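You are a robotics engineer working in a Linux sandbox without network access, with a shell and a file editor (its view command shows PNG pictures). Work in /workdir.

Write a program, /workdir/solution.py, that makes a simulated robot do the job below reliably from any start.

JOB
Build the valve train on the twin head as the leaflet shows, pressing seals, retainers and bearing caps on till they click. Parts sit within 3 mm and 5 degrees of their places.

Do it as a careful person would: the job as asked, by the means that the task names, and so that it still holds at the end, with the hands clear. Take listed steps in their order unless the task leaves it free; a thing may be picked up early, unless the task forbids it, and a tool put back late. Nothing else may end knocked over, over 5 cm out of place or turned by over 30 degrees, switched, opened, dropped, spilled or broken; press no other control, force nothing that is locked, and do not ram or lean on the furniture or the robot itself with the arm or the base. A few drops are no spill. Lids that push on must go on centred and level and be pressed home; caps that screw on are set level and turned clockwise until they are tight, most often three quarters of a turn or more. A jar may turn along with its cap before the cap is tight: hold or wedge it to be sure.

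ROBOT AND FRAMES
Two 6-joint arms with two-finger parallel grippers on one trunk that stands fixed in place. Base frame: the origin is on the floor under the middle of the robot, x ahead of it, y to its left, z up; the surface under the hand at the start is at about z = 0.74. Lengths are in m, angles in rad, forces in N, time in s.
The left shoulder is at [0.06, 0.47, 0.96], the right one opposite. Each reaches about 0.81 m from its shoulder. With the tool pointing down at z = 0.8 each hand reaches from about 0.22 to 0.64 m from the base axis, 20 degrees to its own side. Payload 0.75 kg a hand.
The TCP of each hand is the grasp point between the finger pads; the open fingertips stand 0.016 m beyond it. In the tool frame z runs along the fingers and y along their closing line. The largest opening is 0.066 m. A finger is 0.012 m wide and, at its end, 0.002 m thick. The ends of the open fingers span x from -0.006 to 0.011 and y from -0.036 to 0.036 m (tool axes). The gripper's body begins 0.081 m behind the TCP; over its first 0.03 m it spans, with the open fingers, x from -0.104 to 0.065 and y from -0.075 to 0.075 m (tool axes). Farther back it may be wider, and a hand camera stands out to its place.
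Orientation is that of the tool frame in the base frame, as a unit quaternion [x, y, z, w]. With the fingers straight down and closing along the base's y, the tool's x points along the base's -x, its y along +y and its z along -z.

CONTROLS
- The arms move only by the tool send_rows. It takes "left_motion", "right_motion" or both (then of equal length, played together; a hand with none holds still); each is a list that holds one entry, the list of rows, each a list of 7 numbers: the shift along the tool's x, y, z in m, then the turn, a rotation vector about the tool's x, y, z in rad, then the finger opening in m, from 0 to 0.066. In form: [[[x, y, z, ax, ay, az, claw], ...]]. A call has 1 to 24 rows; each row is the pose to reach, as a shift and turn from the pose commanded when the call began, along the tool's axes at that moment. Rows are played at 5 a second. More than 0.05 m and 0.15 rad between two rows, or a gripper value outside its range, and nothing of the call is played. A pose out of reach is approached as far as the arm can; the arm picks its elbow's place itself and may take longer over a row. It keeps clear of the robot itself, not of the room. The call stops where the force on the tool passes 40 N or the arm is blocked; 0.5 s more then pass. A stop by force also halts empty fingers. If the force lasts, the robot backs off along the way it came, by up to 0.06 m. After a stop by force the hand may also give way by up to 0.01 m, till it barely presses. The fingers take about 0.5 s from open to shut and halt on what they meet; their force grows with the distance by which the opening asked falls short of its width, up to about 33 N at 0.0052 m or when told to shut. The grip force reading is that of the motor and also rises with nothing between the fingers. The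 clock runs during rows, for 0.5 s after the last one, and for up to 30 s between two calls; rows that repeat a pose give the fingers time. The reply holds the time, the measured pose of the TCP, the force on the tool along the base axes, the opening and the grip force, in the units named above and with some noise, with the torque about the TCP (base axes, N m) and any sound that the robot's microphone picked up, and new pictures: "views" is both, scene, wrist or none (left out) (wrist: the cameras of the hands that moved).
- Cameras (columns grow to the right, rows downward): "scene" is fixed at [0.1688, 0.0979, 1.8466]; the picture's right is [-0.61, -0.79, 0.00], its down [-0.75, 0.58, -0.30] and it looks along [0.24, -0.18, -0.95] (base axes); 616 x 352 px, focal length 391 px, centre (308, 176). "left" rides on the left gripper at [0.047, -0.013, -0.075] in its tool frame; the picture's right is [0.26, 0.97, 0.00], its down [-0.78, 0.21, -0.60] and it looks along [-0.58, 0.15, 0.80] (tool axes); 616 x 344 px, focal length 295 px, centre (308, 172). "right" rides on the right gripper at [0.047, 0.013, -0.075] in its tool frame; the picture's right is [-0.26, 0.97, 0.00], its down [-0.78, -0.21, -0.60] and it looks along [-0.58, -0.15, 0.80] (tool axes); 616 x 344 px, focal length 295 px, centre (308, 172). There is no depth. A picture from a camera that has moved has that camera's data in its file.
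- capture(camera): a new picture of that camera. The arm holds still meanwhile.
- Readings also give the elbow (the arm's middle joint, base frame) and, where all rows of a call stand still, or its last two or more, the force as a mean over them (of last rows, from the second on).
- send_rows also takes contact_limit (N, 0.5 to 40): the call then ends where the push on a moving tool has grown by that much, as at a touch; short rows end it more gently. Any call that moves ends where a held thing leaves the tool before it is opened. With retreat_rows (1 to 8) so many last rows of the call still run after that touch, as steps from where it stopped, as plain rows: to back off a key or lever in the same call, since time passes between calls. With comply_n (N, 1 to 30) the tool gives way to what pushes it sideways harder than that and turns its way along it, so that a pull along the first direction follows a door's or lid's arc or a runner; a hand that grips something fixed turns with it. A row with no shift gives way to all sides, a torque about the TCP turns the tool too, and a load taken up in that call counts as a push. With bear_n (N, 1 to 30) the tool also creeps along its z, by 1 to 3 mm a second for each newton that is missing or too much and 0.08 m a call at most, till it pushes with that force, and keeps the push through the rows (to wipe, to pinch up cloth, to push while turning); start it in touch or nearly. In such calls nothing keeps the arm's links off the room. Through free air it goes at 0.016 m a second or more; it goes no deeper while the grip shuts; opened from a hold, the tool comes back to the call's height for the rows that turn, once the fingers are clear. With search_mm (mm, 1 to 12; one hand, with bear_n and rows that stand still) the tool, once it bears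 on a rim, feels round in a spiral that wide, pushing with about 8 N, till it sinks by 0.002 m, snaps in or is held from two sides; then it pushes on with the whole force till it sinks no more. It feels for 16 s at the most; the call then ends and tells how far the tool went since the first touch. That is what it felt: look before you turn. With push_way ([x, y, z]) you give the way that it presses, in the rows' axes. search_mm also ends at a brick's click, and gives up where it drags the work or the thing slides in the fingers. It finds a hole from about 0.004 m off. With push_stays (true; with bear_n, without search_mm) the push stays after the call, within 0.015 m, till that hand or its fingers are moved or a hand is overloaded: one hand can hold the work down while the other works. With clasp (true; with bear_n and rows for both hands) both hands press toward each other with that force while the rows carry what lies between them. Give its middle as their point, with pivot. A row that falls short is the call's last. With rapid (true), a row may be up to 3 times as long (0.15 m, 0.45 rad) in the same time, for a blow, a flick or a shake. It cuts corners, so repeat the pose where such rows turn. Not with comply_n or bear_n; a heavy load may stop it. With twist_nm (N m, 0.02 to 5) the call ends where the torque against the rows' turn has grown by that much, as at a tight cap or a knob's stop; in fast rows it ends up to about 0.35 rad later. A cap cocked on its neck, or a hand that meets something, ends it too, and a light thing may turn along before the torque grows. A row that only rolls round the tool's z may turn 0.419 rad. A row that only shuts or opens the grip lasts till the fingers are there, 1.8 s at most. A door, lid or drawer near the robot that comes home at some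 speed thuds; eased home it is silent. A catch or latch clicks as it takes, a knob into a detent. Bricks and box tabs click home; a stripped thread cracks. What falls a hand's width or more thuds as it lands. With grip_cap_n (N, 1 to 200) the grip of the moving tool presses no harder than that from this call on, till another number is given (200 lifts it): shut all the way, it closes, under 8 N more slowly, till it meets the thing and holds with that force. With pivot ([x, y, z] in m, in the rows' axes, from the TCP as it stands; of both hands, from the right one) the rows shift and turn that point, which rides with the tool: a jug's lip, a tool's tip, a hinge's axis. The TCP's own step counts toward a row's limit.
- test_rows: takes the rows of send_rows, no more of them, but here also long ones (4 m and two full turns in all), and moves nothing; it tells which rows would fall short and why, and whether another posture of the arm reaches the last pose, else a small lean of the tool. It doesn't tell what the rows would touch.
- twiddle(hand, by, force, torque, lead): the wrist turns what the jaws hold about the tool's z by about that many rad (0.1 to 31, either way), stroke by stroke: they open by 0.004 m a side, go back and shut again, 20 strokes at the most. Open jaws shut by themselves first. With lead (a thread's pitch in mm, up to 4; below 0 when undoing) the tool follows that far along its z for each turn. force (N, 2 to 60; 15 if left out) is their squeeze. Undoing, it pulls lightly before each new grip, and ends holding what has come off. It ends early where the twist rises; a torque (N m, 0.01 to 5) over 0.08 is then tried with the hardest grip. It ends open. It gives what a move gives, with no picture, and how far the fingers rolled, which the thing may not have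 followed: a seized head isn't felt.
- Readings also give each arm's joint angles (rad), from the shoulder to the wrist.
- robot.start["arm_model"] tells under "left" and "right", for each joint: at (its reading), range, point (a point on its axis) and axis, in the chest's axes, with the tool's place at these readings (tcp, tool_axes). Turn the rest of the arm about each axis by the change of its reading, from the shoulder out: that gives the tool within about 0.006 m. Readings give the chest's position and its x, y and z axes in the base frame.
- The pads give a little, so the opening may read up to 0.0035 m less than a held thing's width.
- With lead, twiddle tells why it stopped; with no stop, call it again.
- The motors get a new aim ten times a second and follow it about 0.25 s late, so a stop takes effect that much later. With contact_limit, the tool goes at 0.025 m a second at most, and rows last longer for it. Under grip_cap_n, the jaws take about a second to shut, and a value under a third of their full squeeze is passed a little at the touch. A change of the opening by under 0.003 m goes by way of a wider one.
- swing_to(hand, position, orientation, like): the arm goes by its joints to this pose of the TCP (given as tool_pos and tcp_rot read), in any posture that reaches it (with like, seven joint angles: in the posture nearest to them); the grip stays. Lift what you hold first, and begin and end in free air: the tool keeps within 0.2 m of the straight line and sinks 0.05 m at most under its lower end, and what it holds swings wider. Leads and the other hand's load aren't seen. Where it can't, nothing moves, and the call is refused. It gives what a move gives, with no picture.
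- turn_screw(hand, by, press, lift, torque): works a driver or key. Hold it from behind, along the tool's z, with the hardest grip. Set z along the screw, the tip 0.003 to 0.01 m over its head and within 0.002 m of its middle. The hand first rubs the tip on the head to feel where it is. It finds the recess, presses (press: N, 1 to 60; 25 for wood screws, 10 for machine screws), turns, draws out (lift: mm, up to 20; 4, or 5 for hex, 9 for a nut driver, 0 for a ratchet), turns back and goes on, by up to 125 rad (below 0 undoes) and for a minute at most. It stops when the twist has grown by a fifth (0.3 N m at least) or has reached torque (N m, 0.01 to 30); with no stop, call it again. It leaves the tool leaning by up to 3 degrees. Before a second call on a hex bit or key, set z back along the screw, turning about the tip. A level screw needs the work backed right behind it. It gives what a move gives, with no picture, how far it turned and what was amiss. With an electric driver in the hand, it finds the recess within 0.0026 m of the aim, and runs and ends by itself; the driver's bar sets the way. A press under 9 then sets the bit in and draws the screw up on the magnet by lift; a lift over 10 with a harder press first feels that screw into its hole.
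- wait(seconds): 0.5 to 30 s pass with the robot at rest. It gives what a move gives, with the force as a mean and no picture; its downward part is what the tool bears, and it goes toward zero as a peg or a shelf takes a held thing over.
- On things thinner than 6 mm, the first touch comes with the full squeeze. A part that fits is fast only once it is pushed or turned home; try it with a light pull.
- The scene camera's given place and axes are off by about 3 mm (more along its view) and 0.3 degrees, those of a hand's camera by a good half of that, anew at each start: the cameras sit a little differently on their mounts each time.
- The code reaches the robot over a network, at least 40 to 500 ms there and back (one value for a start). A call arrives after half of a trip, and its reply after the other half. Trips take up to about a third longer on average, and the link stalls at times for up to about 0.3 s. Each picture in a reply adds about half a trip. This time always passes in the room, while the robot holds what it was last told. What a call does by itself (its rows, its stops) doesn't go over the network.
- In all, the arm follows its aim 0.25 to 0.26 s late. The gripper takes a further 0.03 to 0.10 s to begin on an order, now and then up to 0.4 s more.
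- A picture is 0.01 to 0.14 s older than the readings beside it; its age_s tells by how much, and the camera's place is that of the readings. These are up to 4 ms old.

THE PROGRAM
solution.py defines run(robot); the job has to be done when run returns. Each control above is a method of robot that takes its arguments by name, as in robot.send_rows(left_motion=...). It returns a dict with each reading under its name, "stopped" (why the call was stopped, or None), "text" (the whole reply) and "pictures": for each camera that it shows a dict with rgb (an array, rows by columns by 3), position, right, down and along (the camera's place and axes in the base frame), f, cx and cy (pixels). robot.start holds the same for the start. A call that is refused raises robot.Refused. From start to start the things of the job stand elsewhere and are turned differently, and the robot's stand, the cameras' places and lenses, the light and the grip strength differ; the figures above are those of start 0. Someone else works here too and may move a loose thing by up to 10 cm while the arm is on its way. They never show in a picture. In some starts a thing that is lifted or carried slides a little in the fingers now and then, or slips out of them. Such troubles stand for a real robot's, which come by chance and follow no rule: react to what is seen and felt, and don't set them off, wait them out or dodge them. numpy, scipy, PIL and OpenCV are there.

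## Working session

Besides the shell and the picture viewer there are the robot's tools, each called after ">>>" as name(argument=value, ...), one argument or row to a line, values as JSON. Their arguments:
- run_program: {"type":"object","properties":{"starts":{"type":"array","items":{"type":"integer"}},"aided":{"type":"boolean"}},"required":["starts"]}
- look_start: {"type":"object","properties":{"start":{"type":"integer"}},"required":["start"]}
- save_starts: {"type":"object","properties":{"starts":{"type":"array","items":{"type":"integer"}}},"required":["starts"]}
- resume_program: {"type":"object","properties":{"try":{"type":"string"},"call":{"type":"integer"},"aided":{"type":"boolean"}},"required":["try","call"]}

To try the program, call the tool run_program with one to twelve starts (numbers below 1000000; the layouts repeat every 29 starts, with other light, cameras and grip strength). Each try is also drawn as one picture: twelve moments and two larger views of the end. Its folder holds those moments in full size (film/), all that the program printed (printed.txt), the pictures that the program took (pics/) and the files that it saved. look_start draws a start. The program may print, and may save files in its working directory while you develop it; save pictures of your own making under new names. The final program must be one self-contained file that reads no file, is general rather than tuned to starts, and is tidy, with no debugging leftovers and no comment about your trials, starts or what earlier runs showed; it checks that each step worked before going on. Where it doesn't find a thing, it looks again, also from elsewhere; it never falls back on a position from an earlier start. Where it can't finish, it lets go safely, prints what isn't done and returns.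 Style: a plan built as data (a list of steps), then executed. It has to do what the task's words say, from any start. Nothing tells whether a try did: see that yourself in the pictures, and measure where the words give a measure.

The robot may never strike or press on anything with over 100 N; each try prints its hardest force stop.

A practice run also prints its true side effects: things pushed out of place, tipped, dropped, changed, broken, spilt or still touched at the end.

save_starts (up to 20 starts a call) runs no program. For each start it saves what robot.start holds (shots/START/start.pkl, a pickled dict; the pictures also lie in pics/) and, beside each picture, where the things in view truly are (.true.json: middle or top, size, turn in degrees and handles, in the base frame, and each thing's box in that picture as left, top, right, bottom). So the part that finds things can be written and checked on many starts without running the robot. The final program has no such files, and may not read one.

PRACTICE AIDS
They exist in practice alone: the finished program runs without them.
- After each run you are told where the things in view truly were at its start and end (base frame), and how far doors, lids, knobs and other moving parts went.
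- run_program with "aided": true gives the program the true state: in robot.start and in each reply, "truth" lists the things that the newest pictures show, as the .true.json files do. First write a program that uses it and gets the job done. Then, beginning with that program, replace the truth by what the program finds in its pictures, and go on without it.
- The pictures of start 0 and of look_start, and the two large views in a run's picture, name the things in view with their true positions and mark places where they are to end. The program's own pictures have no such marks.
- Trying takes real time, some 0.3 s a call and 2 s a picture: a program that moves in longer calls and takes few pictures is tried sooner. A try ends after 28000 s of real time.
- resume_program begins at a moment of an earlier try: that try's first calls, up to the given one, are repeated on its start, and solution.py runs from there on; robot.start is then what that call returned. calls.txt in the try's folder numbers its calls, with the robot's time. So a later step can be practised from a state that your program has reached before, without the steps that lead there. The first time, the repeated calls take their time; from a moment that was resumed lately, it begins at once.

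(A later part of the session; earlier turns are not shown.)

```bash
cd /workdir; cat src/i_place.py; grep -n "balance\|\.mat\b" src/*.py
```

```text
# ---------------------------------------------------------------- getting about, and looking

# Places of the left tool (x, y, z, azimuth, tilt) from which its camera covers its half of the table.
SURVEY = ((0.50, 0.30, 0.95, -15, -25), (0.50, 0.40, 0.95, 30, -12), (0.45, 0.55, 0.95, -105, -25),
          (0.58, 0.45, 1.00, -90, -33), (0.25, 0.55, 0.95, -105, -25), (0.25, 0.45, 1.00, -75, -37),
          (0.25, 0.25, 1.00, -105, -25), (0.40, 0.25, 0.98, -75, 0), (0.50, 0.20, 0.98, -90, 0),
          (0.45, 0.20, 0.98, -120, -12), (0.50, 0.20, 0.98, -135, -12))
# How those places change from one survey to the next.
VARIANTS = ((0, 0, 0, 0, 0), (-0.02, 0.03, 0, 20, 6), (0, 0.02, 0, -20, 6), (-0.03, 0.05, 0.02, 35, 12))
PARKED = (0.40, 0.52, 1.0, 8, 0)
# Above everything that lies loose.
HEADROOM = TABLE + 65 * MM
# The kinds in the order in which they are looked for: the large and the coloured ones first.
SOUGHT = (HOUSING, CAMSHAFT, SPRING, SEAL, RETAINER, CAP, TAPPET)
SURE = 0.35
# Ways to look at a thing: where it is in the camera's frame, and the tool's tilts, the best one first.
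Sight = namedtuple("Sight", "place tilts")
CLOSE = Sight((0, 0, 0.24), (-25, -5, 15))
WIDE = Sight((0, -0.08, 0.33), (-25, -5, 15))
SLANTING = Sight((0, 0, 0.21), (10, 0, 20))


def mirrored(arm, x, y, z, azimuth, tilt):
    side = 1 if arm.hand == "left" else -1
    return Pose((x, side * y, z), leaning(side * azimuth * DEG, tilt * DEG))


def lifted(arm, q, height):
    """The posture q with the tool raised to at least that height, and drawn in if the arm needs that."""
    pose, shoulder, raised = arm.pose_at(q), SHOULDERS[arm.hand], q.copy()
    if pose.p[2] < height:
        wrist = pose.p + (height - pose.p[2]) * EZ - WRIST * pose.r[:, 2] - shoulder
        wrist[:2] *= min(math.sqrt(max(0.59 ** 2 - wrist[2] ** 2, 0.1)) / norm(wrist[:2]), 1)
        raised[1:3] = within_limits(arm, Pose(shoulder + wrist + WRIST * pose.r[:, 2], pose.r))[1:3]
        raised[4] = min(q[4] + (q - raised)[1:3].sum() * math.cos(q[3]), HIGHEST[4])
    return raised


def within_limits(arm, pose):
    return np.clip(arm.joints_for(pose), LOWEST, HIGHEST)


class Workplace:
    """The arms, and what they know of the table."""

    def __init__(self, robot):
        self.arms = [Arm(robot, hand) for hand in HANDS]
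        self.world = World()
        self.surveys = 0

    def travel(self, arm, goal, load=None, without=None, look=False):
        """Goes to the goal by the lowest way that clears everything. load: points of what is held."""
        arm.anchor()
        bodies, end = self.world.obstacles(without), within_limits(arm, goal)
        points = both_fingers(max(arm.claw, arm.gap))[::3]
        points = points if load is None else np.vstack([points, load])
        ways = []
        for height in np.r_[0, np.arange(0.84, 1.07, 0.035)]:
            corners = [arm.q, lifted(arm, arm.q, height), lifted(arm, end, height), end]
            path = [q for a, b in zip(corners, corners[1:]) if norm(b - a) > 1e-3 for q in arm.sweep(a, b)] or [end]
            fine = [arm.q] + [a + (b - a) * s for a, b in zip([arm.q] + path, path) for s in (0.34, 0.67, 1)]
            tools = [arm.pose_at(q) for q in fine]
            moved = np.array([tool(points) for tool in tools])
            room = np.minimum(np.minimum(clearance(moved, 0, bodies), body_room(arm, tools, bodies)),
                              moved[..., 2].min(1) - HEADROOM + 22 * MM)
            away = [np.linalg.norm(moved[:, 0, :2] - moved[i, 0, :2], axis=1) for i in (0, -1)]
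            needed = np.minimum(np.minimum(room[0] + away[0] / 4, room[-1] + away[1] / 4) - 3 * MM, 22 * MM)
            ways.append(((room - needed).min(), path))
            if (room >= needed).all():
                break
        path = max(ways, key=lambda way: way[0])[1]
        note("travel", arm.hand, height, len(path), (room - needed).min() / MM)
        if arm.run(path, rest=int(look), look=look):
            raise Mishap("the arm was stopped on its way")

    def park(self, but=None):
        for arm in self.arms:
            if arm is not but and norm(arm.pose.p - mirrored(arm, *PARKED).p) > 0.05:
                self.travel(arm, mirrored(arm, *PARKED))

    def stand_clear(self):
        for _ in range(3):
            with suppress(Mishap):
                return self.park()

    def both_to(self, place, look=False):
        for arm in self.arms:
            arm.anchor()
        paths = {arm: arm.sweep(arm.q, within_limits(arm, mirrored(arm, *place))) for arm in self.arms}
        play_together({arm: arm.aims_for(path) for arm, path in paths.items()}, 1, look)

    def survey(self):
        """Both hands look over the whole table, each time from other places."""
        if self.world.head:
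            self.park()
        views = []
        for place in np.add(SURVEY, VARIANTS[self.surveys % len(VARIANTS)]):
            self.both_to(place, look=True)
            views += [arm.look() for arm in self.arms]
        self.both_to(PARKED)
        self.surveys += 1
        return views

    def get_bearings(self):
        """Finds the head, learns from it how the arms err, and finds all that lies about."""
        world, views, sightings = self.world, [], []
        while min(sum(s.arm is arm for s in sightings) for arm in self.arms) < 2:
            if self.surveys == len(VARIANTS):
                raise Mishap("the head is not to be seen")
            for view in self.survey():
                views.append(view)
                fit = find_head(view)
                sightings += [Sighting(view, fit)] if fit.share > 0.5 and fit.count > 150 else []
        head = calibrate(self.arms, sightings)
        for view in views:
            view.pose = view.arm.pose_at(view.q) @ view.arm.mount
        world.head = labelled(head, views)
        note("head", len(sightings), world.head.p / MM, world.head.yaw / DEG)
        world.keep_out += find_leaflet(views, world)
        world.fixtures += [(BOARD.shape, level(*b.pose.p[:2], TABLE, b.pose.yaw)) for b in find(BOARD, views, world, 1)]
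        world.table = find_table(views, world)
        note("table", world.table / MM)
        self.take_stock(views)
        cradled = [part for part in world.loose(CAMSHAFT) if part.pose.p[2] > TABLE + 23 * MM]
        for rest in cradled or find(REST, views, world, 1, world.table + np.outer((1, -1), (0.02, 0.02))):
            world.fixtures.append((REST.shape, level(*rest.pose.p[:2], TABLE, rest.pose.yaw)))

    def take_stock(self, views):
        """Finds anew all parts that are not yet seated."""
        world = self.world
        world.parts = []
        for kind in SOUGHT:
            count = len(world.free_seats(kind))
            world.parts += find(kind, views, world, count + 3 * (kind in world.dropped and not kind.large)) if count else []
            note("stock", kind.name, *[brief(part) for part in world.loose(kind)])

    def look_around(self, spot, sight=CLOSE):
        """Views of a spot, one after the other, from sides that differ as much as they can."""
        bodies, options = self.world.obstacles(), []
        for arm, (rank, tilt) in itertools.product(self.arms, enumerate(sight.tilts)):
            tools = [Pose(spot - r @ arm.mount(sight.place), r) for r in (leaning(heading, tilt * DEG) for heading in HEADINGS)]
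            tools = [over_table(tool, OPEN, HEADROOM) for tool in tools]
            costs = reach_costs(arm, tools, OPEN, bodies, 0) + crowding(finger_room(tools, OPEN, bodies), 15 * MM, 30 * MM)
            costs += [5 * hidden(spot[None], tool(arm.mount.p), bodies, -8 * MM)[0] for tool in tools]
            costs += 0.6 * rank + 1.5 * norm(arm.pose.p - spot)
            options += [(cost, arm, tool) for cost, tool in zip(costs, tools) if cost < NO_WAY]
        used = []
        for _ in range(min(len(options), 3)):
            options.sort(key=lambda option: option[0] + sum(3 * math.cos(option[2].yaw - yaw) for yaw in used))
            _, arm, tool = options.pop(0)
            used.append(tool.yaw)
            self.park(but=arm)
            self.travel(arm, tool, look=True)
            yield arm.look()

    def spot(self, part, views, reach):
        """The part as the views show it, where it was or within reach of there. A lying tappet's ends look alike."""
        seen = identify(part.kind, views, self.world, [(part.pose, 0.7 + 5 * part.askew, 1)], part)
        area = part.middle[:2] + np.outer((-1, 1), (1, 1)) * (reach + part.kind.size.max() / 2)
        for rival in find(part.kind, views, self.world, 1, area, part):
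            if self.world.belief(rival) > self.world.belief(seen) + 0.05 * part.kind.large:
                seen = rival
        if part.kind is TAPPET and abs(part.pose.r[2, 2]) < 0.3 and seen.pose.r[:, 2] @ part.pose.r[:, 2] < -0.7:
            seen.pose = seen.pose @ TAPPET.end_for_end
        note("spot", brief(part), "->", brief(seen))
        mark(views[-1], part.kind, seen.pose)
        return seen

    def check_seated(self, part, seat):
        """Books a part as seated if it shows so from one side or another. Returns whether it does."""
        spot = (self.world.head @ seat)(part.kind.shape.bounds[1] * EZ)
        seated = any(shows_seated(view, self.world, part.kind, seat) for view in self.look_around(spot, SLANTING))
        if seated:
            self.world.book_seated(part, seat)
        return seated

    def check_lodged(self, kind):
        """Books those parts without a catch that have come to lie rightly in a seat."""
        for part in self.world.loose(kind):
            seat = self.world.seat_under(part)
            if seat and not kind.click:
                self.check_seated(part, seat)

    def seek(self, part, *poses):
        """Looks from several sides for a part, round each pose that it may have. Forgets it if it doesn't show."""
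        world = self.world
        for pose in poses or [part.pose]:
            part.pose, views = pose, []
            for view, least in zip(self.look_around(part.middle, WIDE if part.kind.large else CLOSE), (0.6, 0.5, SURE)):
                views.append(view)
                seen = self.spot(part, views, 0.13)
                if world.belief(seen) > least * world.leniency(seen) and (len(views) > 1 or not world.on_head(seen)):
                    part.pose, part.score = seen.pose, seen.score
                    return
        world.phantoms += [] if poses else [(part.kind, part.middle)]
        world.parts.remove(part)

    def look_closer(self, kind):
        for part in self.world.loose(kind):
            self.seek(part)

    def look_everywhere(self, kind):
        """Takes stock anew, mistrusting what has been taken for this kind so far."""
        self.world.phantoms += [(kind, part.middle) for part in self.world.loose(kind)]
        self.take_stock(self.survey())
src/b_edges.py:227:        self.mat = MAT_COLOUR
src/b_edges.py:257:        tone = self.rgb[low[1]:high[1], low[0]:high[0]] * (MAT_COLOUR / self.mat).astype(np.float32)
src/b_edges.py:269:    def balance(self, usual):
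src/b_edges.py:274:        self.mat = np.median(pixels[matlike], 0) if matlike.sum() > 500 else usual
src/d_arm.py:74:        self.mat = MAT_COLOUR
src/d_arm.py:165:        view.balance(self.mat)
src/d_arm.py:166:        self.mat = view.mat
```

```bash
cd /workdir; cat src/j_carry.py
```

```text
# ---------------------------------------------------------------- carrying one part

def in_axes(weight, r):
    """A weight matrix given in the axes r, in base axes."""
    both = np.kron(np.eye(2), r)
    return both @ weight @ both.T


def tilt_of(tool):
    return -math.asin(tool.r[2, 0])


class Carry:
    """One move in the doing: takes the part, then seats it or sets it down."""

    STEP = 4.5 * MM
    LEAN = 30 * DEG
    # How far along its axis a camshaft is aimed: at first, and after it has come down on one collar or the other.
    SLIDES = (0, -2.5 * MM, 2.5 * MM)

    def __init__(self, place, move):
        self.place, self.world, self.move = place, place.world, move
        self.arm, self.part, self.grip, self.kind = move.arm, move.part, move.grip, move.part.kind
        self.head = self.world.head
        self.held, self.last_held, self.falls = None, move.source, []
        # How far a camshaft's lobes are turned about its axis in the hand, and how far the hand is to lean about it.
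        self.roll = self.lean = 0.0
        self.slide = self.SLIDES[self.world.misfits.count(CAMSHAFT) % 3] * (self.kind is CAMSHAFT)
        self.from_afar = self.kind.large or self.world.on_head(self.part)
        turns = (0.4, 0.4, 0.15) if self.kind.large else (1, 1, 2 if self.kind.round else 0.6)
        self.slack = np.r_[SLACK[:3], np.array(turns) * DEG]

    def do(self):
        if not self.approach():
            return
        try:
            self.take()
            if self.move.seat:
                self.seat()
            else:
                self.set_down(self.move.target)
        except Mishap:
            self.withdraw()
            raise
        if self.move.seat:
            self.confirm()

    # ---- picking up

    @property
    def grasp(self):
        return self.grip.grasp(self.part.pose)

    def hover(self):
        above = (self.grasp @ Pose((8 * MM, 0, -45 * MM))).shifted((0.06 if self.kind.large else 0.02) * EZ)
        self.arm.claw = OPEN
        self.place.park(but=self.arm)
        self.place.travel(self.arm, above, look=True)

    def approach(self):
        """Looks at the part again. Returns whether the move still suits the way it lies."""
        part, source = self.part, self.move.source
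        part.pose = source
        if self.from_afar:
            self.place.seek(part)
        else:
            self.hover()
            seen = self.place.spot(part, [self.arm.look()], 0.02)
            if seen.score < SURE * self.world.leniency(seen):
                self.fail_grip("it is not where it was seen")
            part.pose, part.score = seen.pose, seen.score
        part.pose = part.like(source)
        change = part.pose.step_from(source)
        note("change", change / U6)
        if part not in self.world.parts or norm(change[:3]) > 15 * MM or norm(change[3:]) > 15 * DEG:
            return False
        for other in self.world.parts:
            if other is not part and norm(other.middle - part.middle) < 0.07 and norm(change[:2]) < 6 * MM:
                other.pose = other.pose.shifted(change[:3] * (1, 1, 0))
        return finger_room([self.grasp], self.grip.opening, self.world.obstacles(without=part))[0] > -2 * MM

    def sight_source(self, distance):
        """Sees from close by just where the part lies."""
        part, view = self.part, self.arm.look()
        guesses = [part.pose.shifted(shift) for shift in around(distance, EX, EY)]
        prior = spread(2, 0.7 + 3 * part.askew, 2, 0.8)
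        fit = fit_closely(self.kind, view, guesses, prior, distance, self.world.bodies(without=part))
        note("mouth", fit.share, fit.count, likeness(self.kind, view, fit.pose)[0], fit.pose.step_from(part.pose) / U6)
        mark(view, self.kind, fit.pose)
        if fit.share < 0.25:
            self.fail_grip("it has gone from under the fingers")
        part.pose, self.roll = fit.pose, fit.roll

    def take(self):
        arm, part, kind, grip = self.arm, self.part, self.kind, self.grip
        if self.from_afar:
            self.hover()
            self.sight_source(4 * MM)
        top = part.pose(kind.corners)[:, 2].max()
        rise = np.clip(top + 4 * MM - self.grasp(lowest_tip(self.grasp))[2], 8 * MM, 22 * MM)
        arm.claw = grip.opening
        arm.run(arm.straight(self.grasp.shifted(rise * EZ)), rest=1, look=True)
        self.sight_source(3 * MM)
        goal = self.grasp
        arm.run(arm.straight(goal.shifted(2.5 * MM * EZ), step=8 * MM))
        if arm.settle(goal, PAD) > 3 * MM:
            self.fail_grip("the fingers met something on their way down")
        note("at", arm.miss(goal, PAD) / MM, arm.force)
        arm.grip(0)
        note("shut", arm.gap / MM, arm.miss(goal, PAD) / MM)
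        if not self.gripping:
            self.world.phantoms += [(kind, part.middle)] * (arm.gap < 5 * MM)
            self.fail_grip("the fingers did not close on it")
        held, pad = arm.pose.inv @ part.pose, grip.tool(PAD)
        across = held.r @ about_z(grip.azimuth) @ EY
        self.held = held.nudged(np.r_[0, -held(pad)[1], 0, turn_of(turn_between(across, EY))], held(pad))
        for _ in range(3):
            if kind.large and burden(arm, arm.pose) > LIFTABLE + 0.01 and not self.world.on_head(part):
                self.haul()
        self.rise()

    def haul(self):
        """Drags a part that lies too far out to be lifted nearer to the shoulder, by a straight way that is free."""
        arm, here, bodies = self.arm, self.arm.pose, self.world.obstacles(without=self.part)
        points, ends = np.vstack([self.load, both_fingers(arm.gap)[::3]]), [here]
        for heading in HEADINGS:
            tools = [here.shifted(about_z(heading) @ EX * way) for way in np.arange(0, 0.25, 0.01)]
            room = np.minimum(clearance(np.array([tool(points) for tool in tools]), 0, bodies), body_room(arm, tools, bodies))
            free = (room >= min(room[0] - 1 * MM, 8 * MM)) & [strain(arm, tool) < NO_WAY for tool in tools]
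            ends += tools[:np.append(free, False).argmin()]
        end = min(ends, key=lambda tool: max(burden(arm, tool), LIFTABLE) + 0.03 * norm(tool.p - here.p))
        arm.anchor()
        arm.run(arm.straight(end.shifted(-1 * MM * EZ), step=0.01))
        note("haul", (end.p - here.p) / MM, burden(arm, here) / MM, burden(arm, arm.pose) / MM, arm.miss(end, PAD) / MM, arm.force)
        self.check_grip()
        self.part.pose = self.move.source = arm.pose @ self.held

    def fail_grip(self, why):
        self.world.failed_grips.append(self.grasp)
        raise Astray(why)

    @property
    def gripping(self):
        return self.arm.claw == 0 and abs(self.arm.gap - self.grip.width + 1 * MM) < 3 * MM

    def check_grip(self):
        if not self.gripping:
            raise Astray("it has slipped out of the fingers")
        self.last_held = self.arm.pose @ self.held

    @property
    def load(self):
        return self.held(self.kind.lattice)

    def rise(self):
        """Goes straight up till the fingers, and what they hold, are clear of what stands below."""
        arm = self.arm
        points = arm.pose(self.load if self.held and self.gripping else lowest_tip(arm.pose)[None])
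        tops = [pose(np.array(shape.bounds))[:, 2].max() for shape, pose in self.world.bodies(without=self.part)
                if shape.distance(pose.inv(points)).min() < 0.03]
        tops += [] if self.held else [self.part.pose(self.kind.corners)[:, 2].max() - 10 * MM]
        height = max(max(tops, default=0) + 15 * MM, HEADROOM) - points[:, 2].min()
        arm.run(arm.straight(arm.pose.shifted(max(height, 10 * MM) * EZ), step=15 * MM))

    def carry_to(self, tool):
        self.check_grip()
        try:
            self.place.travel(self.arm, tool, self.load, self.part, look=True)
        finally:
            self.check_grip()

    def withdraw(self):
        """After a mishap: puts back what is still held, and takes the open hand out of the way."""
        arm = self.arm
        for _ in range(2):
            if self.held and self.gripping:
                with suppress(Mishap):
                    self.rise()
                    return self.set_down(self.move.source)
        if self.held:
            self.world.dropped.add(self.kind)
            first, last = (self.landed(pose) for pose in (self.last_held, arm.pose @ self.held))
            self.falls = [first, last] if norm((first.p - last.p)[:2]) > 0.07 else [last]
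            self.part.pose = last
        self.held = None
        arm.grip(max(self.grip.parting, arm.gap + 4 * MM))
        self.rise()
        arm.grip(OPEN)

    def landed(self, pose, heading=None, lean=0.0):
        """The pose in which the part would rest below this one."""
        x, y, _ = pose(self.kind.middle)
        return resting(self.kind, x, y, pose.yaw if heading is None else heading, lean, float(self.world.floor(x, y)))

    # ---- putting down

    def sight_part(self, view, distance):
        """Sees how the part sits in the fingers, where it may have slid or turned."""
        tool = self.arm.pose
        sigma = np.r_[np.array([3, 0.5, 3]) * MM, np.array([1, 6, 1]) * DEG]
        prior, guess = in_axes(np.diag(sigma ** -2.0), tool.r), tool @ self.held
        slips = [np.r_[shift, 0, 0, 0] for shift in around(1.5 * distance, tool.r[:, 0], tool.r[:, 2])]
        slips += [np.r_[0, 0, 0, angle * DEG * tool.r[:, 1]] for angle in (-5, 5, -11, 11, -19, 19, -28, 28)]
        guesses = [guess.nudged(slip, tool(PAD)) for slip in slips]
        fit = fit_closely(self.kind, view, guesses, prior, distance, pivot=tool(PAD))
        note("hold", fit.share, fit.count, (tool.inv @ fit.pose @ guess.inv @ tool @ Pose(PAD)).step_from(Pose(PAD)) / U6)
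        mark(view, self.kind, fit.pose)
        if fit.share > 0.25:
            self.held, self.roll = tool.inv @ fit.pose, fit.roll
        return fit.share > 0.25

    def tool_to_rest(self, target):
        """The tool's pose that brings the part down at the target, turned rightly if the arm can do that."""
        tool = target @ self.held.inv
        if strain(self.arm, tool) == NO_WAY or not -48 * DEG < tilt_of(tool) < 55 * DEG:
            tool = target @ self.grip.tool
            tool = tool.shifted((target(self.kind.corners)[:, 2].min() - tool(self.load)[:, 2].min()) * EZ)
        return over_table(tool, self.grip.opening)

    def set_down(self, target):
        arm, kind = self.arm, self.kind
        self.carry_to(self.tool_to_rest(target).shifted(0.06 * EZ))
        self.sight_part(arm.look(), 4 * MM)
        goal = self.tool_to_rest(target)
        arm.run(arm.straight(goal.shifted(6 * MM * EZ)))
        self.check_grip()
        arm.run(arm.straight(goal.shifted(-2 * MM * EZ), step=3 * MM))
        note("set", -arm.miss(goal, PAD) / MM, arm.force)
        self.part.pose = target
        if not kind.large:
            lean = round(self.part.lean / (math.pi / 2)) * math.pi / 2
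            heading = math.atan2(target.r[1, 2], target.r[0, 2]) if lean == math.pi / 2 else None
            self.part.pose = self.landed(target, heading, lean)
            self.world.dropped |= {kind} if lean else set()
        self.let_go(self.grip.opening)
        self.rise()

    def let_go(self, opening):
        self.arm.ease()
        self.held = None
        self.arm.grip(opening)

    # ---- seating

    @property
    def target(self):
        """Where the part belongs, by the latest sight of the head."""
        return self.head @ self.world.head.inv @ self.move.target @ Pose(self.slide * EX, about_x(self.lean))

    def lean_toward(self, angle):
        for share in (1, 0.7, 0.4, 0):
            self.lean = share * np.clip(angle, -self.LEAN, self.LEAN)
            if all(strain(self.arm, self.tool_for(height)) < NO_WAY for height in (0, 0.04)):
                break

    def tool_for(self, height):
        return (self.target @ self.held.inv).shifted(height * EZ)

    @property
    def height(self):
        return (self.arm.pose @ self.held).p[2] - self.target.p[2]

    @property
    def offside(self):
        """How far the part's foot is beside its seat, at whichever end is worse."""
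        half = np.zeros(3) if self.kind.round else 0.4 * self.kind.size * (1, 1, 0)
        return np.linalg.norm(self.arm.miss(self.tool_for(0), self.held([half, -half]))[:, :2], axis=1).max()

    @property
    def lowest(self):
        """The height down to which the fingers can take the part."""
        tool = self.tool_for(0)
        return max(self.kind.floor + 0.5 * MM - tool(lowest_tip(tool))[2] + self.target.p[2], -1.5 * MM)

    @property
    def is_in(self):
        return self.height < self.kind.home or (self.kind.click and self.arm.clicked)

    def sight(self, distance):
        """Sees the part in the fingers, and where the head stands as this arm, in this posture, reckons."""
        arm, view = self.arm, self.arm.look()
        self.check_grip()
        if not self.sight_part(view, distance):
            raise Mishap("it is not clear how it sits in the fingers")
        self.head = fit_head(view, self.world, self.head, self.move.seat, distance, [(self.kind.shape, arm.pose @ self.held)])
        if self.kind is CAMSHAFT:
            # Seen end-on from behind the shaft, the head tells only how far it stands to the side.
            off = (self.world.head @ self.move.seat).inv @ self.head @ self.move.seat
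            self.head = self.world.head @ level(0, off.p[1], 0, off.yaw)
        self.lean_toward(-self.roll)
        tool = self.tool_for(max(self.lowest, 0))
        if (not -12 * DEG < tilt_of(tool) < max(self.grip.tilt, 25 * DEG) + 10 * DEG or strain(arm, tool) == NO_WAY
                or self.lowest > self.kind.home - 1 * MM):
            raise Mishap("it has shifted too far in the fingers")

    def centre(self, height):
        """Brings the part's foot exactly over its seat, sinking no lower than the height."""
        for _ in range(4):
            note("centre", self.height / MM, -self.arm.miss(self.tool_for(0), self.held.p)[:2] / MM, self.offside / MM)
            if self.offside > 0.6 * MM:
                self.arm.steer(self.tool_for(max(self.height - 0.5 * MM, height)), self.held.p, self.slack * (1, 1, 2, 1, 1, 1))

    def lower(self, end):
        """Lowers the part step by step to a height over its seat, or till something holds it up or turns it aside."""
        arm, stalls, unloaded = self.arm, 0, math.inf
        while self.height > end + 0.8 * MM and stalls < 2 and not (self.kind.click and arm.clicked):
            before, step = self.height, min(self.height - end, self.STEP)
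            stopped = arm.steer(self.tool_for(before - step), self.held.p, self.slack)
            note("lower", (before - step) / MM, -arm.miss(self.tool_for(0), self.held.p) / MM, arm.force)
            self.check_grip()
            stalls = stalls + 1 if before - self.height < 0.4 * step else 0
            unloaded = min(unloaded, max(arm.force[2], 2))
            if stopped or arm.force[2] > unloaded + 9 or self.offside > 5 * MM:
                break

    def feel_round(self, width):
        """Lets the arm feel for the fit. Returns whether the part sank, and takes the seat to be where it did."""
        arm, before = self.arm, self.height
        arm.play([], rest=4, bear_n=8, search_mm=width, push_way=(arm.pose.r.T @ -EZ).tolist())
        note("felt", -arm.miss(self.tool_for(0), self.held.p) / MM, arm.force)
        self.check_grip()
        sank = before - self.height > 1.8 * MM and self.offside < (width + 3) * MM
        if sank:
            self.held = arm.pose.inv @ self.target.shifted(self.height * EZ)
        return sank

    def insert(self, width):
        """From above the seat: takes aim and goes down as far as the fingers can. Returns whether the part is in."""
        arm, kind = self.arm, self.kind
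        self.sight(4 * MM)
        arm.run(arm.straight(self.tool_for(kind.entry + 8 * MM)), rest=1, look=True)
        self.sight(2 * MM)
        if kind.entry - kind.gate > 5 * MM:
            self.centre(kind.entry + 3 * MM)
            self.lower(kind.gate + 7 * MM)
            if self.height > kind.gate + 10 * MM:
                return False
            self.sight(2 * MM)
        self.centre(kind.gate + 3 * MM)
        self.lower(self.lowest)
        for _ in range(2):
            if self.is_in or self.offside > 5 * MM or not self.feel_round(width):
                break
            self.lower(self.lowest)
        return self.is_in and self.offside < 5 * MM

    def press(self, point):
        """Presses harder bit by bit till the part clicks."""
        arm = self.arm
        for _ in range(7):
            if arm.clicked or arm.force[2] > 26 or arm.push(point, 2.5 * MM):
                break
            note("press", arm.pose(point)[2] / MM - self.target.p[2] / MM, arm.force)

    def press_on_top(self, proud):
        """Presses with the fingertips on the top of a part that has been let go and stands so much too high."""
        arm, top = self.arm, self.target(self.kind.shape.bounds[1] * EZ)
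        tip, clear = lowest_tip(arm.pose), max(proud + 8 * MM, 11 * MM)
        touch = arm.pose.shifted(top - arm.pose(tip))
        arm.run(arm.straight(arm.pose.shifted((top[2] + clear + 3 * MM - arm.pose(tip)[2]) * EZ)))
        arm.claw = min(0.55 * self.grip.width, 16 * MM)
        arm.run(arm.straight(touch.shifted(clear * EZ)), rest=2)
        for height in np.arange(-1 * MM, clear - 2 * MM, 4 * MM)[::-1]:
            if arm.steer(touch.shifted(height * EZ), tip) or arm.force[2] > 20:
                break
        self.press(tip)
        arm.ease()
        arm.run(arm.straight(arm.pose.shifted(6 * MM * EZ)))

    def swing(self, lean):
        """Leans the hand about the axis of the camshaft, so high over its saddles that the lobes clear the tappets."""
        arm = self.arm
        arm.run(arm.straight(self.tool_for(5 * MM)))
        self.lean_toward(lean)
        arm.run(arm.straight(self.tool_for(5 * MM)))
        note("swing", self.lean / DEG, self.roll / DEG, self.arm.miss(self.tool_for(0), self.held.p) / MM, self.arm.force)

    def turn_lobes(self):
        """Turns the camshaft in its saddles, stroke by stroke, till its lobes stand as the leaflet shows or turn no more."""
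        arm, before = self.arm, math.inf
        while 4 * DEG < abs(wrong := wrap(self.lean + self.roll)) < before - 2 * DEG:
            before, height = abs(wrong), min(self.height, 1 * MM)
            arm.ease()
            arm.grip(self.grip.opening)
            self.swing(wrong / 2)
            arm.settle(self.tool_for(height), self.held.p)
            arm.grip(0)
            self.roll = wrong - self.lean
            self.swing(-self.roll)
            self.sight_part(arm.look(), 2 * MM)
            self.centre(3 * MM)
            self.lower(self.lowest)

    def seat(self):
        arm, kind = self.arm, self.kind
        for width in (3, 4):
            self.lean_toward(-self.roll)
            self.carry_to(self.tool_for(kind.entry + 22 * MM))
            arm.clicked = False
            if self.insert(width):
                break
            arm.ease()
            self.rise()
        else:
            raise Mishap("it does not go into its seat")
        if kind.click and self.lowest <= 0:
            self.press(self.held.p)
        if kind is CAMSHAFT:
            self.turn_lobes()
        proud, cocked = self.height, kind is TAPPET and self.height > self.lowest + 1.5 * MM
        note("release", proud / MM, self.lowest / MM, self.lean / DEG, self.roll / DEG)
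        self.part.pose = self.world.head @ self.move.seat
        self.let_go(self.grip.opening if kind is CAMSHAFT else self.grip.parting)
        if cocked:
            self.press_on_top(proud)
        for _ in range(2):
            if kind.click and not arm.clicked:
                self.press_on_top(proud)
        self.rise()

    def confirm(self):
        """Books the part as seated if it has clicked and not come off since or, if it has no catch, shows in its seat."""
        arm, kind, seat = self.arm, self.kind, self.move.seat
        arm.claw = OPEN
        if kind.click and arm.clicked:
            self.world.book_seated(self.part, seat)
        elif kind.click or not self.place.check_seated(self.part, seat):
            self.world.dropped.add(kind)
            self.world.misfits.append(kind)
            raise Astray("it is not home in its seat")
```

```bash
cd /workdir; cat src/e_space.py; cat dev/t_reach.py
```

```text
# ---------------------------------------------------------------- room for the hand, and ways to grip

PAD = np.array([3.5 * MM, 0, TIP - 4 * MM])


def finger_points():
    """Points on a finger's skin, y counted outward from its half of the opening."""
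    points = []
    for back in (0, 3, 6, 10, 14, 19, 25, 32, 40, 50, 62, 74):
        far, near = -1.4 - 0.36 * back, 8.35 + 0.2 * back + min(max(back - 45, 0) * 0.6, 9)
        inner, outer = 0.1 * back, min(2 + 0.44 * back, 30)
        points += [(x, y, 16.3 - back) for x in np.linspace(far, near, 3 + back // 20) for y in (inner, outer)]
    return np.array(points)


FINGER = finger_points()
# The gripper's rail, its edges, the mount behind it and the wrist as balls: x, y, z and radius in the tool frame.
BODY = MM * np.array([(0, y, -96, 15) for y in range(-60, 61, 20)]
                     + [(x, y, -86, 5) for x in (-13, 13) for y in range(-70, 71, 14)]
                     + [(x, y, -100, 5) for x in (-13, 17) for y in (-70, 70)]
                     + [(-45, 0, -118, 20), (-86, 0, -116, 25), (0, 0, -135, 36), (0, 0, -185, 40)]
                     + [(x, y, -103 + 0.45 * (x + 82), 6) for x in (-97, -68) for y in (-15, 15)])
CAMERA = {"left": MM * np.array([(53, -14, -84, 12), (33, -12, -87, 6)]),
          "right": MM * np.array([(53, 14, -84, 12), (33, 12, -87, 6)])}
NO_WAY = math.inf
UPRIGHT = 55 * DEG
# The burden up to which a shoulder lifts a large part with ease.
LIFTABLE = 0.485
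HEADINGS = np.arange(16) * math.pi / 8


def both_fingers(gap):
    return np.vstack([on_finger(FINGER, side, gap) for side in (1, -1)]) * MM


def clearance(points, radii, bodies):
    """The least room between the bodies and each set of balls (sets, balls, 3)."""
    flat = points.reshape(-1, 3)
    room = np.full(len(flat), 0.06)
    radii = np.broadcast_to(radii, points.shape[:2]).ravel()
    for shape, pose in bodies:
        local, (low, high) = pose.inv(flat), shape.bounds
        near = np.maximum(low - local, local - high).max(1) < radii + 0.03
        if near.any():
            room[near] = np.minimum(room[near], shape.distance(local[near]) - radii[near])
    return room.reshape(points.shape[:2]).min(1)


def body_room(arm, tools, bodies):
    body = np.vstack([BODY, CAMERA[arm.hand]])
    balls = np.array([tool(body[:, :3]) for tool in tools])
    return np.minimum(clearance(balls, body[:, 3], bodies), (balls[..., 2] - body[:, 3]).min(1) - TABLE - 3 * MM)


def finger_room(tools, gap, bodies):
    fingers = both_fingers(gap)
    points = np.array([tool(fingers) for tool in tools])
    return np.minimum(clearance(points, 0, bodies), 3 * (points[..., 2].min(1) - TABLE) + 10 * MM)


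def crowding(room, least, ample):
    """A cost that is nothing with ample room and endless with less than the least."""
    return np.where(room < least, NO_WAY, 3 * np.clip((ample - room) / (ample - least), 0, 1) ** 2)


def strain(arm, tool):
    """How awkward a pose is for the arm."""
    q = arm.joints_for(tool)
    if (q < LOWEST).any() or (q > HIGHEST).any():
        return NO_WAY
    excess = np.array([(0.85 - q[2]) / 0.3, (0.6 - q[4]) / 0.3, (q[2] - 2.4) / 0.3, (q[4] - 1.85) / 0.25,
                       (abs(q[3]) - 1) / 0.8, (abs(q[5]) - 2.2) / 0.6])
    return (np.maximum(excess, 0) ** 2).sum() + 0.3 * abs(q[3]) + 0.15 * abs(q[5])


def burden(arm, tool):
    """The lever on which the shoulder bears the arm and a heavy part."""
    wrist, tip = (norm((tool(point) - SHOULDERS[arm.hand])[:2]) for point in (-WRIST * EZ, PAD))
    return 0.62 * wrist + 0.38 * tip


def reach_costs(arm, tools, gap, bodies, rise=0.05, cramped=False):
    """What it costs to have the tool at each pose, and to come down to it from so far above."""
    margin = -1 * MM if cramped else 1 * MM
    costs = np.array([strain(arm, tool) for tool in tools])
    usable = [i for i in np.flatnonzero(costs < NO_WAY) if strain(arm, tools[i].shifted(rise * EZ)) < NO_WAY]
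    result = np.full(len(tools), NO_WAY)
    if usable:
        chosen = [tools[i] for i in usable]
        result[usable] = (costs[usable] + crowding(finger_room(chosen, gap, bodies), margin, 7 * MM)
                          + crowding(body_room(arm, chosen, bodies), 2 * margin + 3 * MM, 20 * MM))
    return result


def lowest_tip(tool):
    """The lower of the fingertips' two corners, in the tool's frame."""
    return min(np.array([FAR_TIP, NEAR_TIP]) * MM, key=lambda corner: tool(corner)[2])


def over_table(tool, gap, floor=TABLE):
    """The tool's pose, raised as far as its fingertips need to clear the floor."""
    lowest = tool(lowest_tip(tool))[2] - abs(tool.r[2, 1]) * (gap / 2 + 2 * MM)
    return tool.shifted(max(floor + 1 * MM - lowest, 0) * EZ)


class Grip:
    """How a part is held: the fingers lean by tilt toward an azimuth of the part's frame.

    In a cramped place they open less, and may come at a slant to the side; the part lines up as they close.
    """

    def __init__(self, kind, azimuth, tilt, slant=0.0, cramped=False):
        self.azimuth, self.tilt, self.cramped = azimuth, wrap(tilt), cramped
        self.width = kind.width(azimuth)
        self.opening = min(self.width + (9 if cramped else 14) * MM, OPEN)
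        self.parting = min(self.width + 6 * MM, OPEN)
        tool = Pose(r=leaning(azimuth, tilt)) @ Pose(-PAD)
        upright = abs(self.tilt) < UPRIGHT
        self.tool = tool.shifted(kind.tips - tool(lowest_tip(tool))[2] * EZ if upright else kind.middle)
        slanted = self.tool.nudged(np.r_[0, 0, 0, about_z(azimuth) @ EX * slant], self.tool(PAD))
        self.approach = slanted.shifted(-abs(slant) * self.width / 4 * EZ * upright)

    def grasp(self, pose):
        """The tool's pose for taking a part that has this pose."""
        return over_table(pose @ self.approach, self.opening)


class Move:
    """One carry of a part by one arm, to a seat or (seat None) to a spot on the table."""

    def __init__(self, cost=NO_WAY, arm=None, part=None, grip=None, source=None, target=None, seat=None):
        self.cost, self.arm, self.part, self.grip = cost, arm, part, grip
        self.source, self.target, self.seat = source, target, seat


def by_cost(moves):
    return min(moves, key=lambda move: move.cost, default=Move())


def resting(kind, x, y, heading, lean=0.0, floor=TABLE):
    """The pose of a part with its middle over (x, y) that just touches the floor."""
    r = about_z(heading) @ about_y(lean)
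    half = kind.size / 2
    return Pose(np.array([x, y, floor + abs(r[2, 2]) * half[2] + abs(r[2, 0]) * half[0]]) - r @ kind.middle, r)


class Planner:
    """Chooses arms, grips and stops on the table for the world as it stands."""

    TILTS = np.array([-37, -25, -12, 4, 13, 20, 26, 32, 40, 48]) * DEG
    DETOUR = 7.0

    def __init__(self, arms, world):
        self.arms, self.world = arms, world
        self.known = {}

    def cheapest(self, arm, poses, grip, gap, bodies):
        """Of the poses of a part so gripped, the easiest in which the fingers pinch nothing else. Shuns past failures."""
        if norm((poses[0].p - SHOULDERS[arm.hand])[:2]) > 0.80:
            return NO_WAY, None
        tools = [grip.grasp(pose) for pose in poses]
        costs = reach_costs(arm, tools, gap, bodies, cramped=grip.cramped)
        usable = np.flatnonzero(costs < NO_WAY)
        if len(usable):
            costs[usable[finger_room([tools[i] for i in usable], grip.width, bodies) < -1.5 * MM]] = NO_WAY
        for failed in self.world.failed_grips:
            if norm(failed(PAD) - tools[0](PAD)) < 0.02:
                costs += [4 * math.exp(-(norm(tool.step_from(failed)[3:]) / (25 * DEG)) ** 2) for tool in tools]
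        return costs.min(), poses[costs.argmin()]

    def grips(self, part, cramped):
        """The grips that suit the way a part lies, each with the poses of the part that it may start from."""
        kind = part.kind
        spins = np.arange(72) * 5 * DEG if cramped and kind.round else kind.spins
        spun = [part.pose @ level(0, 0, 0, spin) for spin in spins]
        sides = (0,) if kind.round else [a * DEG for a in kind.widths if a < 180 or len(kind.spins) == 1]
        if part.lean < UPRIGHT:
            ways = [(side, tilt, spun) for side in sides for tilt in self.TILTS[not cramped:]]
        elif part.lean > 150 * DEG:
            ways = [(side, math.pi + tilt * DEG, spun) for side in sides for tilt in (-40, -32, 35, 45, 52)]
        else:
            ways = []
            for pose, side in itertools.product([part.pose] + [part.pose @ kind.end_for_end] * (kind is SPRING), (1, -1)):
                axis = pose.r[:, 2]
                lean = side * angle_between(axis, EZ)
                source = Pose(pose.p, about_z(math.atan2(side * axis[1], side * axis[0])) @ about_y(lean))
                ways += [(0, lean + tilt * DEG, [source]) for tilt in (-42, -35, -27, -12, 4, 18, 32, 40, 47)]
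        slants = np.array([-20, -14, -7, 0, 7, 14, 20]) * DEG if cramped and not kind.large else [0]
        return [(Grip(kind, side, tilt, slant, cramped), poses) for side, tilt, poses in ways for slant in slants]

    def pickups(self, part, original=None, cramped=False):
        bodies = self.world.obstacles(without=original or part)
        moves, aloft = [], Pose((0, 0, 2))
        for arm, (grip, poses) in itertools.product(self.arms, self.grips(part, cramped)):
            if body_room(arm, [aloft @ grip.tool], [(part.kind.shape, aloft)])[0] > 5 * MM:
                cost, source = self.cheapest(arm, poses, grip, grip.opening, bodies)
                if cost < NO_WAY:
                    tool = grip.grasp(source)
                    cost += 4 * abs(tool.r[2, 1]) + 30 * max(burden(arm, tool) - LIFTABLE, 0) * part.kind.large
                    moves.append(Move(cost, arm, part, grip, source))
        return moves

    def seating(self, pickup, seat):
        arm, grip, kind = pickup.arm, pickup.grip, pickup.part.kind
        if not 0 <= grip.tilt < UPRIGHT or grip.azimuth % math.pi:
            return Move()
        key = (arm, seat, grip.azimuth, grip.tilt)
            poses = [self.world.head @ seat @ level(0, 0, 0, spin) for spin in kind.spins]
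            short = max(kind.floor + 2 * MM - kind.tips[2], 0) * EZ
            cost, pose = self.cheapest(arm, [pose.shifted(short) for pose in poses], grip, grip.parting,
                                       self.world.obstacles(without=pickup.part))
            if pose and not kind.large:
                # A small part may turn a little in the fingers, and the arm must still reach then.
                tool = grip.grasp(pose).shifted(0.03 * EZ)
                cost += 2 * (strain(arm, tool @ Pose(r=about_y(5 * DEG))) == NO_WAY)
            self.known[key] = cost, pose and pose.shifted(-short)
        cost, target = self.known[key]
        cost += pickup.cost + (grip.tilt / (22 * DEG)) ** 4
        return Move(cost, arm, pickup.part, grip, pickup.source, target, seat)

    def onward(self, part, original, seats):
        """What it would still cost to seat a part from where it is to be put down."""
        pickups = self.pickups(part, original)
        if part.lean < UPRIGHT:
            return by_cost(self.seating(pickup, seat) for pickup in pickups for seat in seats).cost
        return 20 + min((p.cost for p in pickups if abs(p.grip.tilt) < UPRIGHT), default=NO_WAY)

    @staticmethod
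    def setdown(grip):
        """The lean at which a part so held can be let go, and the lean at which it then comes to rest."""
        rest = 0 if abs(grip.tilt) < 66 * DEG else math.copysign(math.pi / 2, grip.tilt)
        return grip.tilt - np.clip(grip.tilt - rest, -42 * DEG, 48 * DEG), rest

    def staging(self, part, seats, away_from=None):
        """The best carry to a free spot on the table from which the part is nearer to being seated."""
        kind, best = part.kind, Move()
        bodies = self.world.obstacles(without=part)
        pickups = self.pickups(part) or self.pickups(part, cramped=True)
        pickups = sorted(pickups, key=lambda move: move.cost + 2 * min(abs(move.grip.tilt), 1.4) ** 2)[:5]
        spots, onward = self.world.free_spots(part, away_from), {}
        for (rank, (x, y, headings)), pickup in itertools.product(enumerate(spots), pickups):
            if rank >= 9 and best.cost < self.DETOUR + 2:
                break
            lean, rest = self.setdown(pickup.grip)
            poses = [resting(kind, x, y, heading, lean) for heading in headings]
            tools = [over_table(pose @ pickup.grip.tool, 0) for pose in poses]
            costs = pickup.cost + reach_costs(pickup.arm, tools, pickup.grip.opening, bodies)
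            costs += 20 * abs(lean - rest) + abs(pickup.grip.tilt - lean)
            for i in np.argsort(costs)[:1 if kind.round and not rest else 6]:
                if costs[i] + (20 if rest else 0) < best.cost:
                    key = (x, y, rest, headings[i] if rest or not kind.round else 0)
                    if key not in onward:
                        onward[key] = self.onward(Part(kind, resting(kind, x, y, key[3], rest)), part, seats) if seats else 0
                    if costs[i] + onward[key] < best.cost:
                        best = Move(costs[i] + onward[key], pickup.arm, part, pickup.grip, pickup.source, poses[i])
        return best

    def clearing(self, part, seats):
        """A carry that takes the nearest neighbour out of a part's way, if it is its neighbours that hinder."""
        def gap(other):
            return other.kind.shape.distance(other.pose.inv(part.middle[None]))[0]

        neighbours = sorted((other for other in self.world.parts if other is not part and gap(other) < 0.1), key=gap)
        cleared = copy.copy(self.world)
        cleared.parts = [other for other in cleared.parts if other not in neighbours]
        if neighbours and Planner(self.arms, cleared).easiest([part], seats).cost < NO_WAY:
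            for other in neighbours:
                move = self.staging(other, [], away_from=part)
                if move.cost < NO_WAY:
                    return move
        return Move()

    def rescue(self, kind):
        """A carry that fetches a part from where it would be walled in once the seats of this kind are filled."""
        world, later = self.world, copy.copy(self.world)
        later.parts = []
        later.seated = world.seated + [(kind, seat) for seat in world.free_seats(kind)]
        for part in world.parts:
            if HEAD.distance(world.head.inv(part.middle[None]))[0] < 0.1 and not Planner(self.arms, later).pickups(part):
                seats = world.free_seats(part.kind)
                move = self.easiest([part], seats) if part.kind is kind else self.staging(part, seats)
                if move.cost < NO_WAY:
                    return move
        return Move()

    def easiest(self, parts, seats):
        """Shares the parts out over the seats, and returns the easiest carry that this calls for."""
        table = [[by_cost(self.seating(pickup, seat) for pickup in pickups) for seat in seats]
                 for pickups in map(self.pickups, parts)]
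        costs = np.array([[min(move.cost, self.DETOUR) - 3 * self.world.belief(part) for move in row]
                          for part, row in zip(parts, table)])
        for i, j in sorted(zip(*linear_sum_assignment(costs)), key=lambda pair: costs[pair]):
            move = table[i][j]
            if move.cost >= self.DETOUR:
                staged = self.staging(parts[i], [seats[j]])
                move = staged if staged.cost + 3 < move.cost else move
            if move.cost < NO_WAY:
                return move
        return Move()

    def next_move(self, kind):
        parts, seats = self.world.loose(kind), self.world.free_seats(kind)
        for way in (lambda: self.rescue(kind), lambda: self.easiest(parts, seats),
                    lambda: by_cost(self.clearing(part, seats) for part in parts)):
            move = way()
            if move.cost < NO_WAY:
                return move
        return None
import sys,time,pickle; sys.path.insert(0,'/workdir')
from solution import *
class R: start=pickle.load(open('/workdir/shots/1/start.pkl','rb'))
arms=[Arm(R,h) for h in HANDS]
def world(hx,hy):
    w=World(); w.head=level(hx,hy,TABLE,-math.pi/2); w.table=np.array([[.19,-.7],[.8,.7]]); return w
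def show(m):
    if not m: return 'None'
    t=m.grip.grasp(m.target); s=m.grip.grasp(m.source)
    return '%s tilt %.0f cost %.1f %s q2 %.2f az %.0f | src az %.0f'%(m.arm.hand,m.grip.tilt/DEG,m.cost,'seat' if m.seat else 'stage %s'%np.round(m.target.p[:2],2),m.arm.joints_for(t.shifted(.06*EZ))[2],math.atan2(-t.r[1,0],-t.r[0,0])/DEG,math.atan2(-s.r[1,0],-s.r[0,0])/DEG)
w=world(.425,-.05); w.fixtures=[(BOARD.shape,level(.395,.25,TABLE,-math.pi/2))]
seats=sorted(SEAL.seats,key=lambda s:(w.head@s).p[1]); w.seated=[(SEAL,s) for s in seats[:3]]
w.parts=[Part(SEAL,resting(SEAL,.245,.185,0))]
for i in range(7):
    t=time.time(); m=Planner(arms,w).next_move(SEAL); print(i,show(m),'%.1fs'%(time.time()-t))
    w.failed_grips+=[m.grip.grasp(p) for p in (m.source,m.target)]
# which tilts reach each seat with the margin
for kind in (SEAL,RETAINER,TAPPET,CAP):
  for hx,hy in ((.475,0),(.475,-.05),(.425,0),(.425,-.05)):
    w=world(hx,hy); P=Planner(arms,w); part=Part(kind,resting(kind,.3,.3,0)); out=[]
    for seat in kind.seats:
        row=[]
        for tilt in (4,13,20,26):
            row.append(min(P.seating(Move(0,a,part,Grip(kind,0,tilt*DEG)),seat).cost for a in arms))
        out.append('/'.join('%.1f'%c for c in row))
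    print(kind.name,hx,hy,*out,sep='  ')
```

```bash
cd /workdir; export OMP_NUM_THREADS=1; sed -n 150,175p src/d_arm.py; cat > dev/t_bal.py <<'E'
import sys,glob,numpy as np
from PIL import Image
def old(px):
    r,g,b=px.T
    return (b>1.35*r)&(b<2.2*r)&(b>1.1*g)&(b<1.5*g)&(g>60)
for d in sorted(glob.glob('/workdir/runs/029_*'))+sorted(glob.glob('/workdir/runs/027_*'))[:8]:
    for h in('left','right'):
        rows=[]
        for f in sorted(glob.glob(d+'/pics/*_%s.png'%h))[1:]:
            px=np.array(Image.open(f).convert('RGB'))[::4,::4].reshape(-1,3)+1.0
            m=old(px)
            if m.sum()>500:
                t=np.median(px[m],0); rows.append((t[2]/t[0],t[2]/t[1],t[1]))
        a=np.array(rows)
        print(d[-12:],h[0],len(a),'first %.2f'%a[0,0],'b/r',np.round(np.percentile(a[:,0],[0,3,10,50,90,100]),2),'b/g',np.round(np.percentile(a[:,1],[0,50,100]),2),'g',np.percentile(a[:,2],[0,50,100]))
E
time python dev/t_bal.py
```

```text
    def play(self, aims, rest=0, look=False, **options):
        """Plays aims, then rests so many rows. Returns why it stopped, if it did."""
        return play_together({self: aims}, rest, look, **options)

    def run(self, path, rest=0, look=False, **options):
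        return self.play(self.aims_for(path), rest, look, **options)

    def look(self):
        """The hand camera's picture: that of the last reply, if it has one."""
        if self.hand not in (self.reply.get("pictures") or {}):
            self.play([], look=True)
        view = View(self.reply["pictures"][self.hand])
        view.arm, view.q, view.pose = self, self.q, self.pose @ self.mount
        cover_fingers(view, self.mount, self.gap)
        view.balance(self.mat)
        self.mat = view.mat
        return view

    def grip(self, claw, **options):
        self.claw = min(max(claw, 0), OPEN)
        return self.play([], rest=1, **options)

    def straight(self, goal, step=0.025):
        """Joint angles along the straight way to the goal."""
        start = self.pose
029_start146 l 63 first 1.78 b/r [1.68 1.7  1.7  1.74 1.78 1.87] b/g [1.28 1.3  1.36] g [ 95. 124. 145.]
029_start146 r 59 first 1.70 b/r [1.65 1.68 1.68 1.71 1.76 1.77] b/g [1.27 1.29 1.33] g [ 89. 114. 134.]
029_start151 l 107 first 2.02 b/r [1.4  1.4  1.5  1.99 2.03 2.07] b/g [1.13 1.37 1.4 ] g [ 99. 119. 179.]
029_start151 r 82 first 1.74 b/r [1.69 1.71 1.72 1.75 1.79 1.82] b/g [1.3  1.31 1.35] g [ 93.  117.5 134. ]
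029_start152 l 69 first 1.65 b/r [1.58 1.59 1.6  1.62 1.67 1.71] b/g [1.23 1.25 1.27] g [ 86. 108. 131.]
029_start152 r 57 first 1.53 b/r [1.52 1.52 1.53 1.56 1.59 1.6 ] b/g [1.23 1.25 1.27] g [ 92. 114. 132.]
029_start153 l 103 first 1.88 b/r [1.55 1.76 1.8  1.84 1.87 1.89] b/g [1.16 1.29 1.31] g [ 83. 107. 124.]
029_start153 r 59 first 1.63 b/r [1.59 1.6  1.61 1.63 1.66 1.71] b/g [1.22 1.24 1.26] g [ 93. 116. 130.]
029_start154 l 53 first 1.77 b/r [1.68 1.72 1.73 1.76 1.78 1.84] b/g [1.27 1.3  1.32] g [ 81. 110. 128.]
029_start154 r 89 first 1.75 b/r [1.7  1.72 1.73 1.76 1.78 1.79] b/g [1.28 1.3  1.33] g [ 72.  93. 106.]
029_start155 l 65 first 1.92 b/r [1.47 1.56 1.77 1.92 1.95 1.98] b/g [1.19 1.38 1.42] g [ 77.  95. 121.]
029_start155 r 108 first 1.82 b/r [1.65 1.75 1.78 1.83 1.86 1.9 ] b/g [1.27 1.34 1.38] g [ 74. 100. 121.]
029_start156 l 78 first 1.58 b/r [1.54 1.55 1.56 1.58 1.61 1.64] b/g [1.25 1.27 1.29] g [ 83. 102. 118.]
029_start156 r 64 first 1.67 b/r [1.67 1.67 1.67 1.7  1.73 1.75] b/g [1.27 1.29 1.31] g [101.  120.5 140. ]
029_start157 l 38 first 1.48 b/r [1.44 1.45 1.45 1.47 1.49 1.51] b/g [1.16 1.18 1.19] g [ 78. 101. 116.]
029_start157 r 109 first 1.59 b/r [1.58 1.59 1.6  1.63 1.65 1.67] b/g [1.21 1.23 1.25] g [ 87. 115. 137.]
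029_start158 l 75 first 1.76 b/r [1.62 1.65 1.66 1.7  1.74 1.77] b/g [1.25 1.28 1.31] g [ 81. 103. 121.]
029_start158 r 82 first 1.65 b/r [1.61 1.62 1.65 1.69 1.72 1.74] b/g [1.24 1.27 1.3 ] g [ 82. 108. 132.]
029_start159 l 73 first 1.69 b/r [1.57 1.63 1.64 1.66 1.69 1.72] b/g [1.26 1.29 1.31] g [ 84. 107. 123.]
029_start159 r 49 first 1.57 b/r [1.55 1.55 1.56 1.6  1.64 1.65] b/g [1.23 1.25 1.28] g [ 88. 117. 136.]
029_start160 l 64 first 1.81 b/r [1.69 1.7  1.72 1.75 1.79 1.86] b/g [1.27 1.3  1.33] g [ 78. 103. 119.]
029_start160 r 59 first 1.63 b/r [1.63 1.63 1.64 1.67 1.7  1.72] b/g [1.24 1.26 1.29] g [ 91. 119. 134.]
029_start161 l 170 first 1.74 b/r [1.69 1.71 1.72 1.75 1.77 1.8 ] b/g [1.28 1.3  1.32] g [ 84. 105. 119.]
029_start161 r 54 first 1.55 b/r [1.55 1.55 1.55 1.57 1.62 1.63] b/g [1.22 1.23 1.25] g [ 83.  107.5 125. ]
027_start127 l 76 first 1.75 b/r [1.66 1.68 1.69 1.72 1.75 1.82] b/g [1.25 1.28 1.33] g [120.  156.5 185. ]
027_start127 r 62 first 1.73 b/r [1.68 1.7  1.73 1.76 1.79 1.83] b/g [1.27 1.29 1.33] g [103.  142.5 164. ]
027_start128 l 42 first 1.54 b/r [1.52 1.52 1.53 1.54 1.56 1.63] b/g [1.23 1.25 1.27] g [ 73.   96.5 113. ]
027_start128 r 108 first 1.59 b/r [1.56 1.57 1.58 1.6  1.62 1.66] b/g [1.23 1.25 1.28] g [ 84. 107. 125.]
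027_start129 l 79 first 1.65 b/r [1.58 1.59 1.61 1.63 1.66 1.71] b/g [1.23 1.24 1.27] g [ 90. 111. 128.]
027_start129 r 65 first 1.63 b/r [1.59 1.6  1.6  1.63 1.67 1.7 ] b/g [1.23 1.24 1.28] g [ 91. 130. 154.]
027_start130 l 90 first 1.71 b/r [1.6  1.64 1.66 1.69 1.72 1.78] b/g [1.24 1.27 1.32] g [ 98. 121. 140.]
027_start130 r 54 first 1.64 b/r [1.62 1.63 1.64 1.68 1.74 1.78] b/g [1.24 1.27 1.31] g [103.  127.5 151. ]
027_start131 l 68 first 1.70 b/r [1.65 1.67 1.68 1.69 1.72 1.76] b/g [1.26 1.28 1.31] g [ 89. 118. 135.]
027_start131 r 54 first 1.72 b/r [1.68 1.69 1.7  1.72 1.75 1.78] b/g [1.25 1.27 1.3 ] g [ 97. 127. 140.]
027_start132 l 109 first 1.77 b/r [1.63 1.69 1.7  1.74 1.77 1.79] b/g [1.23 1.27 1.3 ] g [ 83. 110. 125.]
027_start132 r 23 first 1.74 b/r [1.69 1.71 1.74 1.77 1.81 1.82] b/g [1.29 1.3  1.34] g [101. 127. 145.]
027_start133 l 111 first 1.79 b/r [1.65 1.69 1.72 1.75 1.79 1.85] b/g [1.26 1.3  1.35] g [ 71. 101. 116.]
027_start133 r 48 first 1.78 b/r [1.7  1.71 1.76 1.78 1.83 1.85] b/g [1.25 1.29 1.32] g [ 87. 116. 134.]
027_start134 l 104 first 1.69 b/r [1.55 1.6  1.63 1.65 1.71 1.74] b/g [1.22 1.26 1.29] g [ 80.  121.5 147. ]
027_start134 r 31 first 1.46 b/r [1.46 1.46 1.47 1.53 1.55 1.57] b/g [1.19 1.22 1.24] g [105. 126. 156.]
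real	0m32.890s
user	0m27.928s
sys	0m3.522s
```

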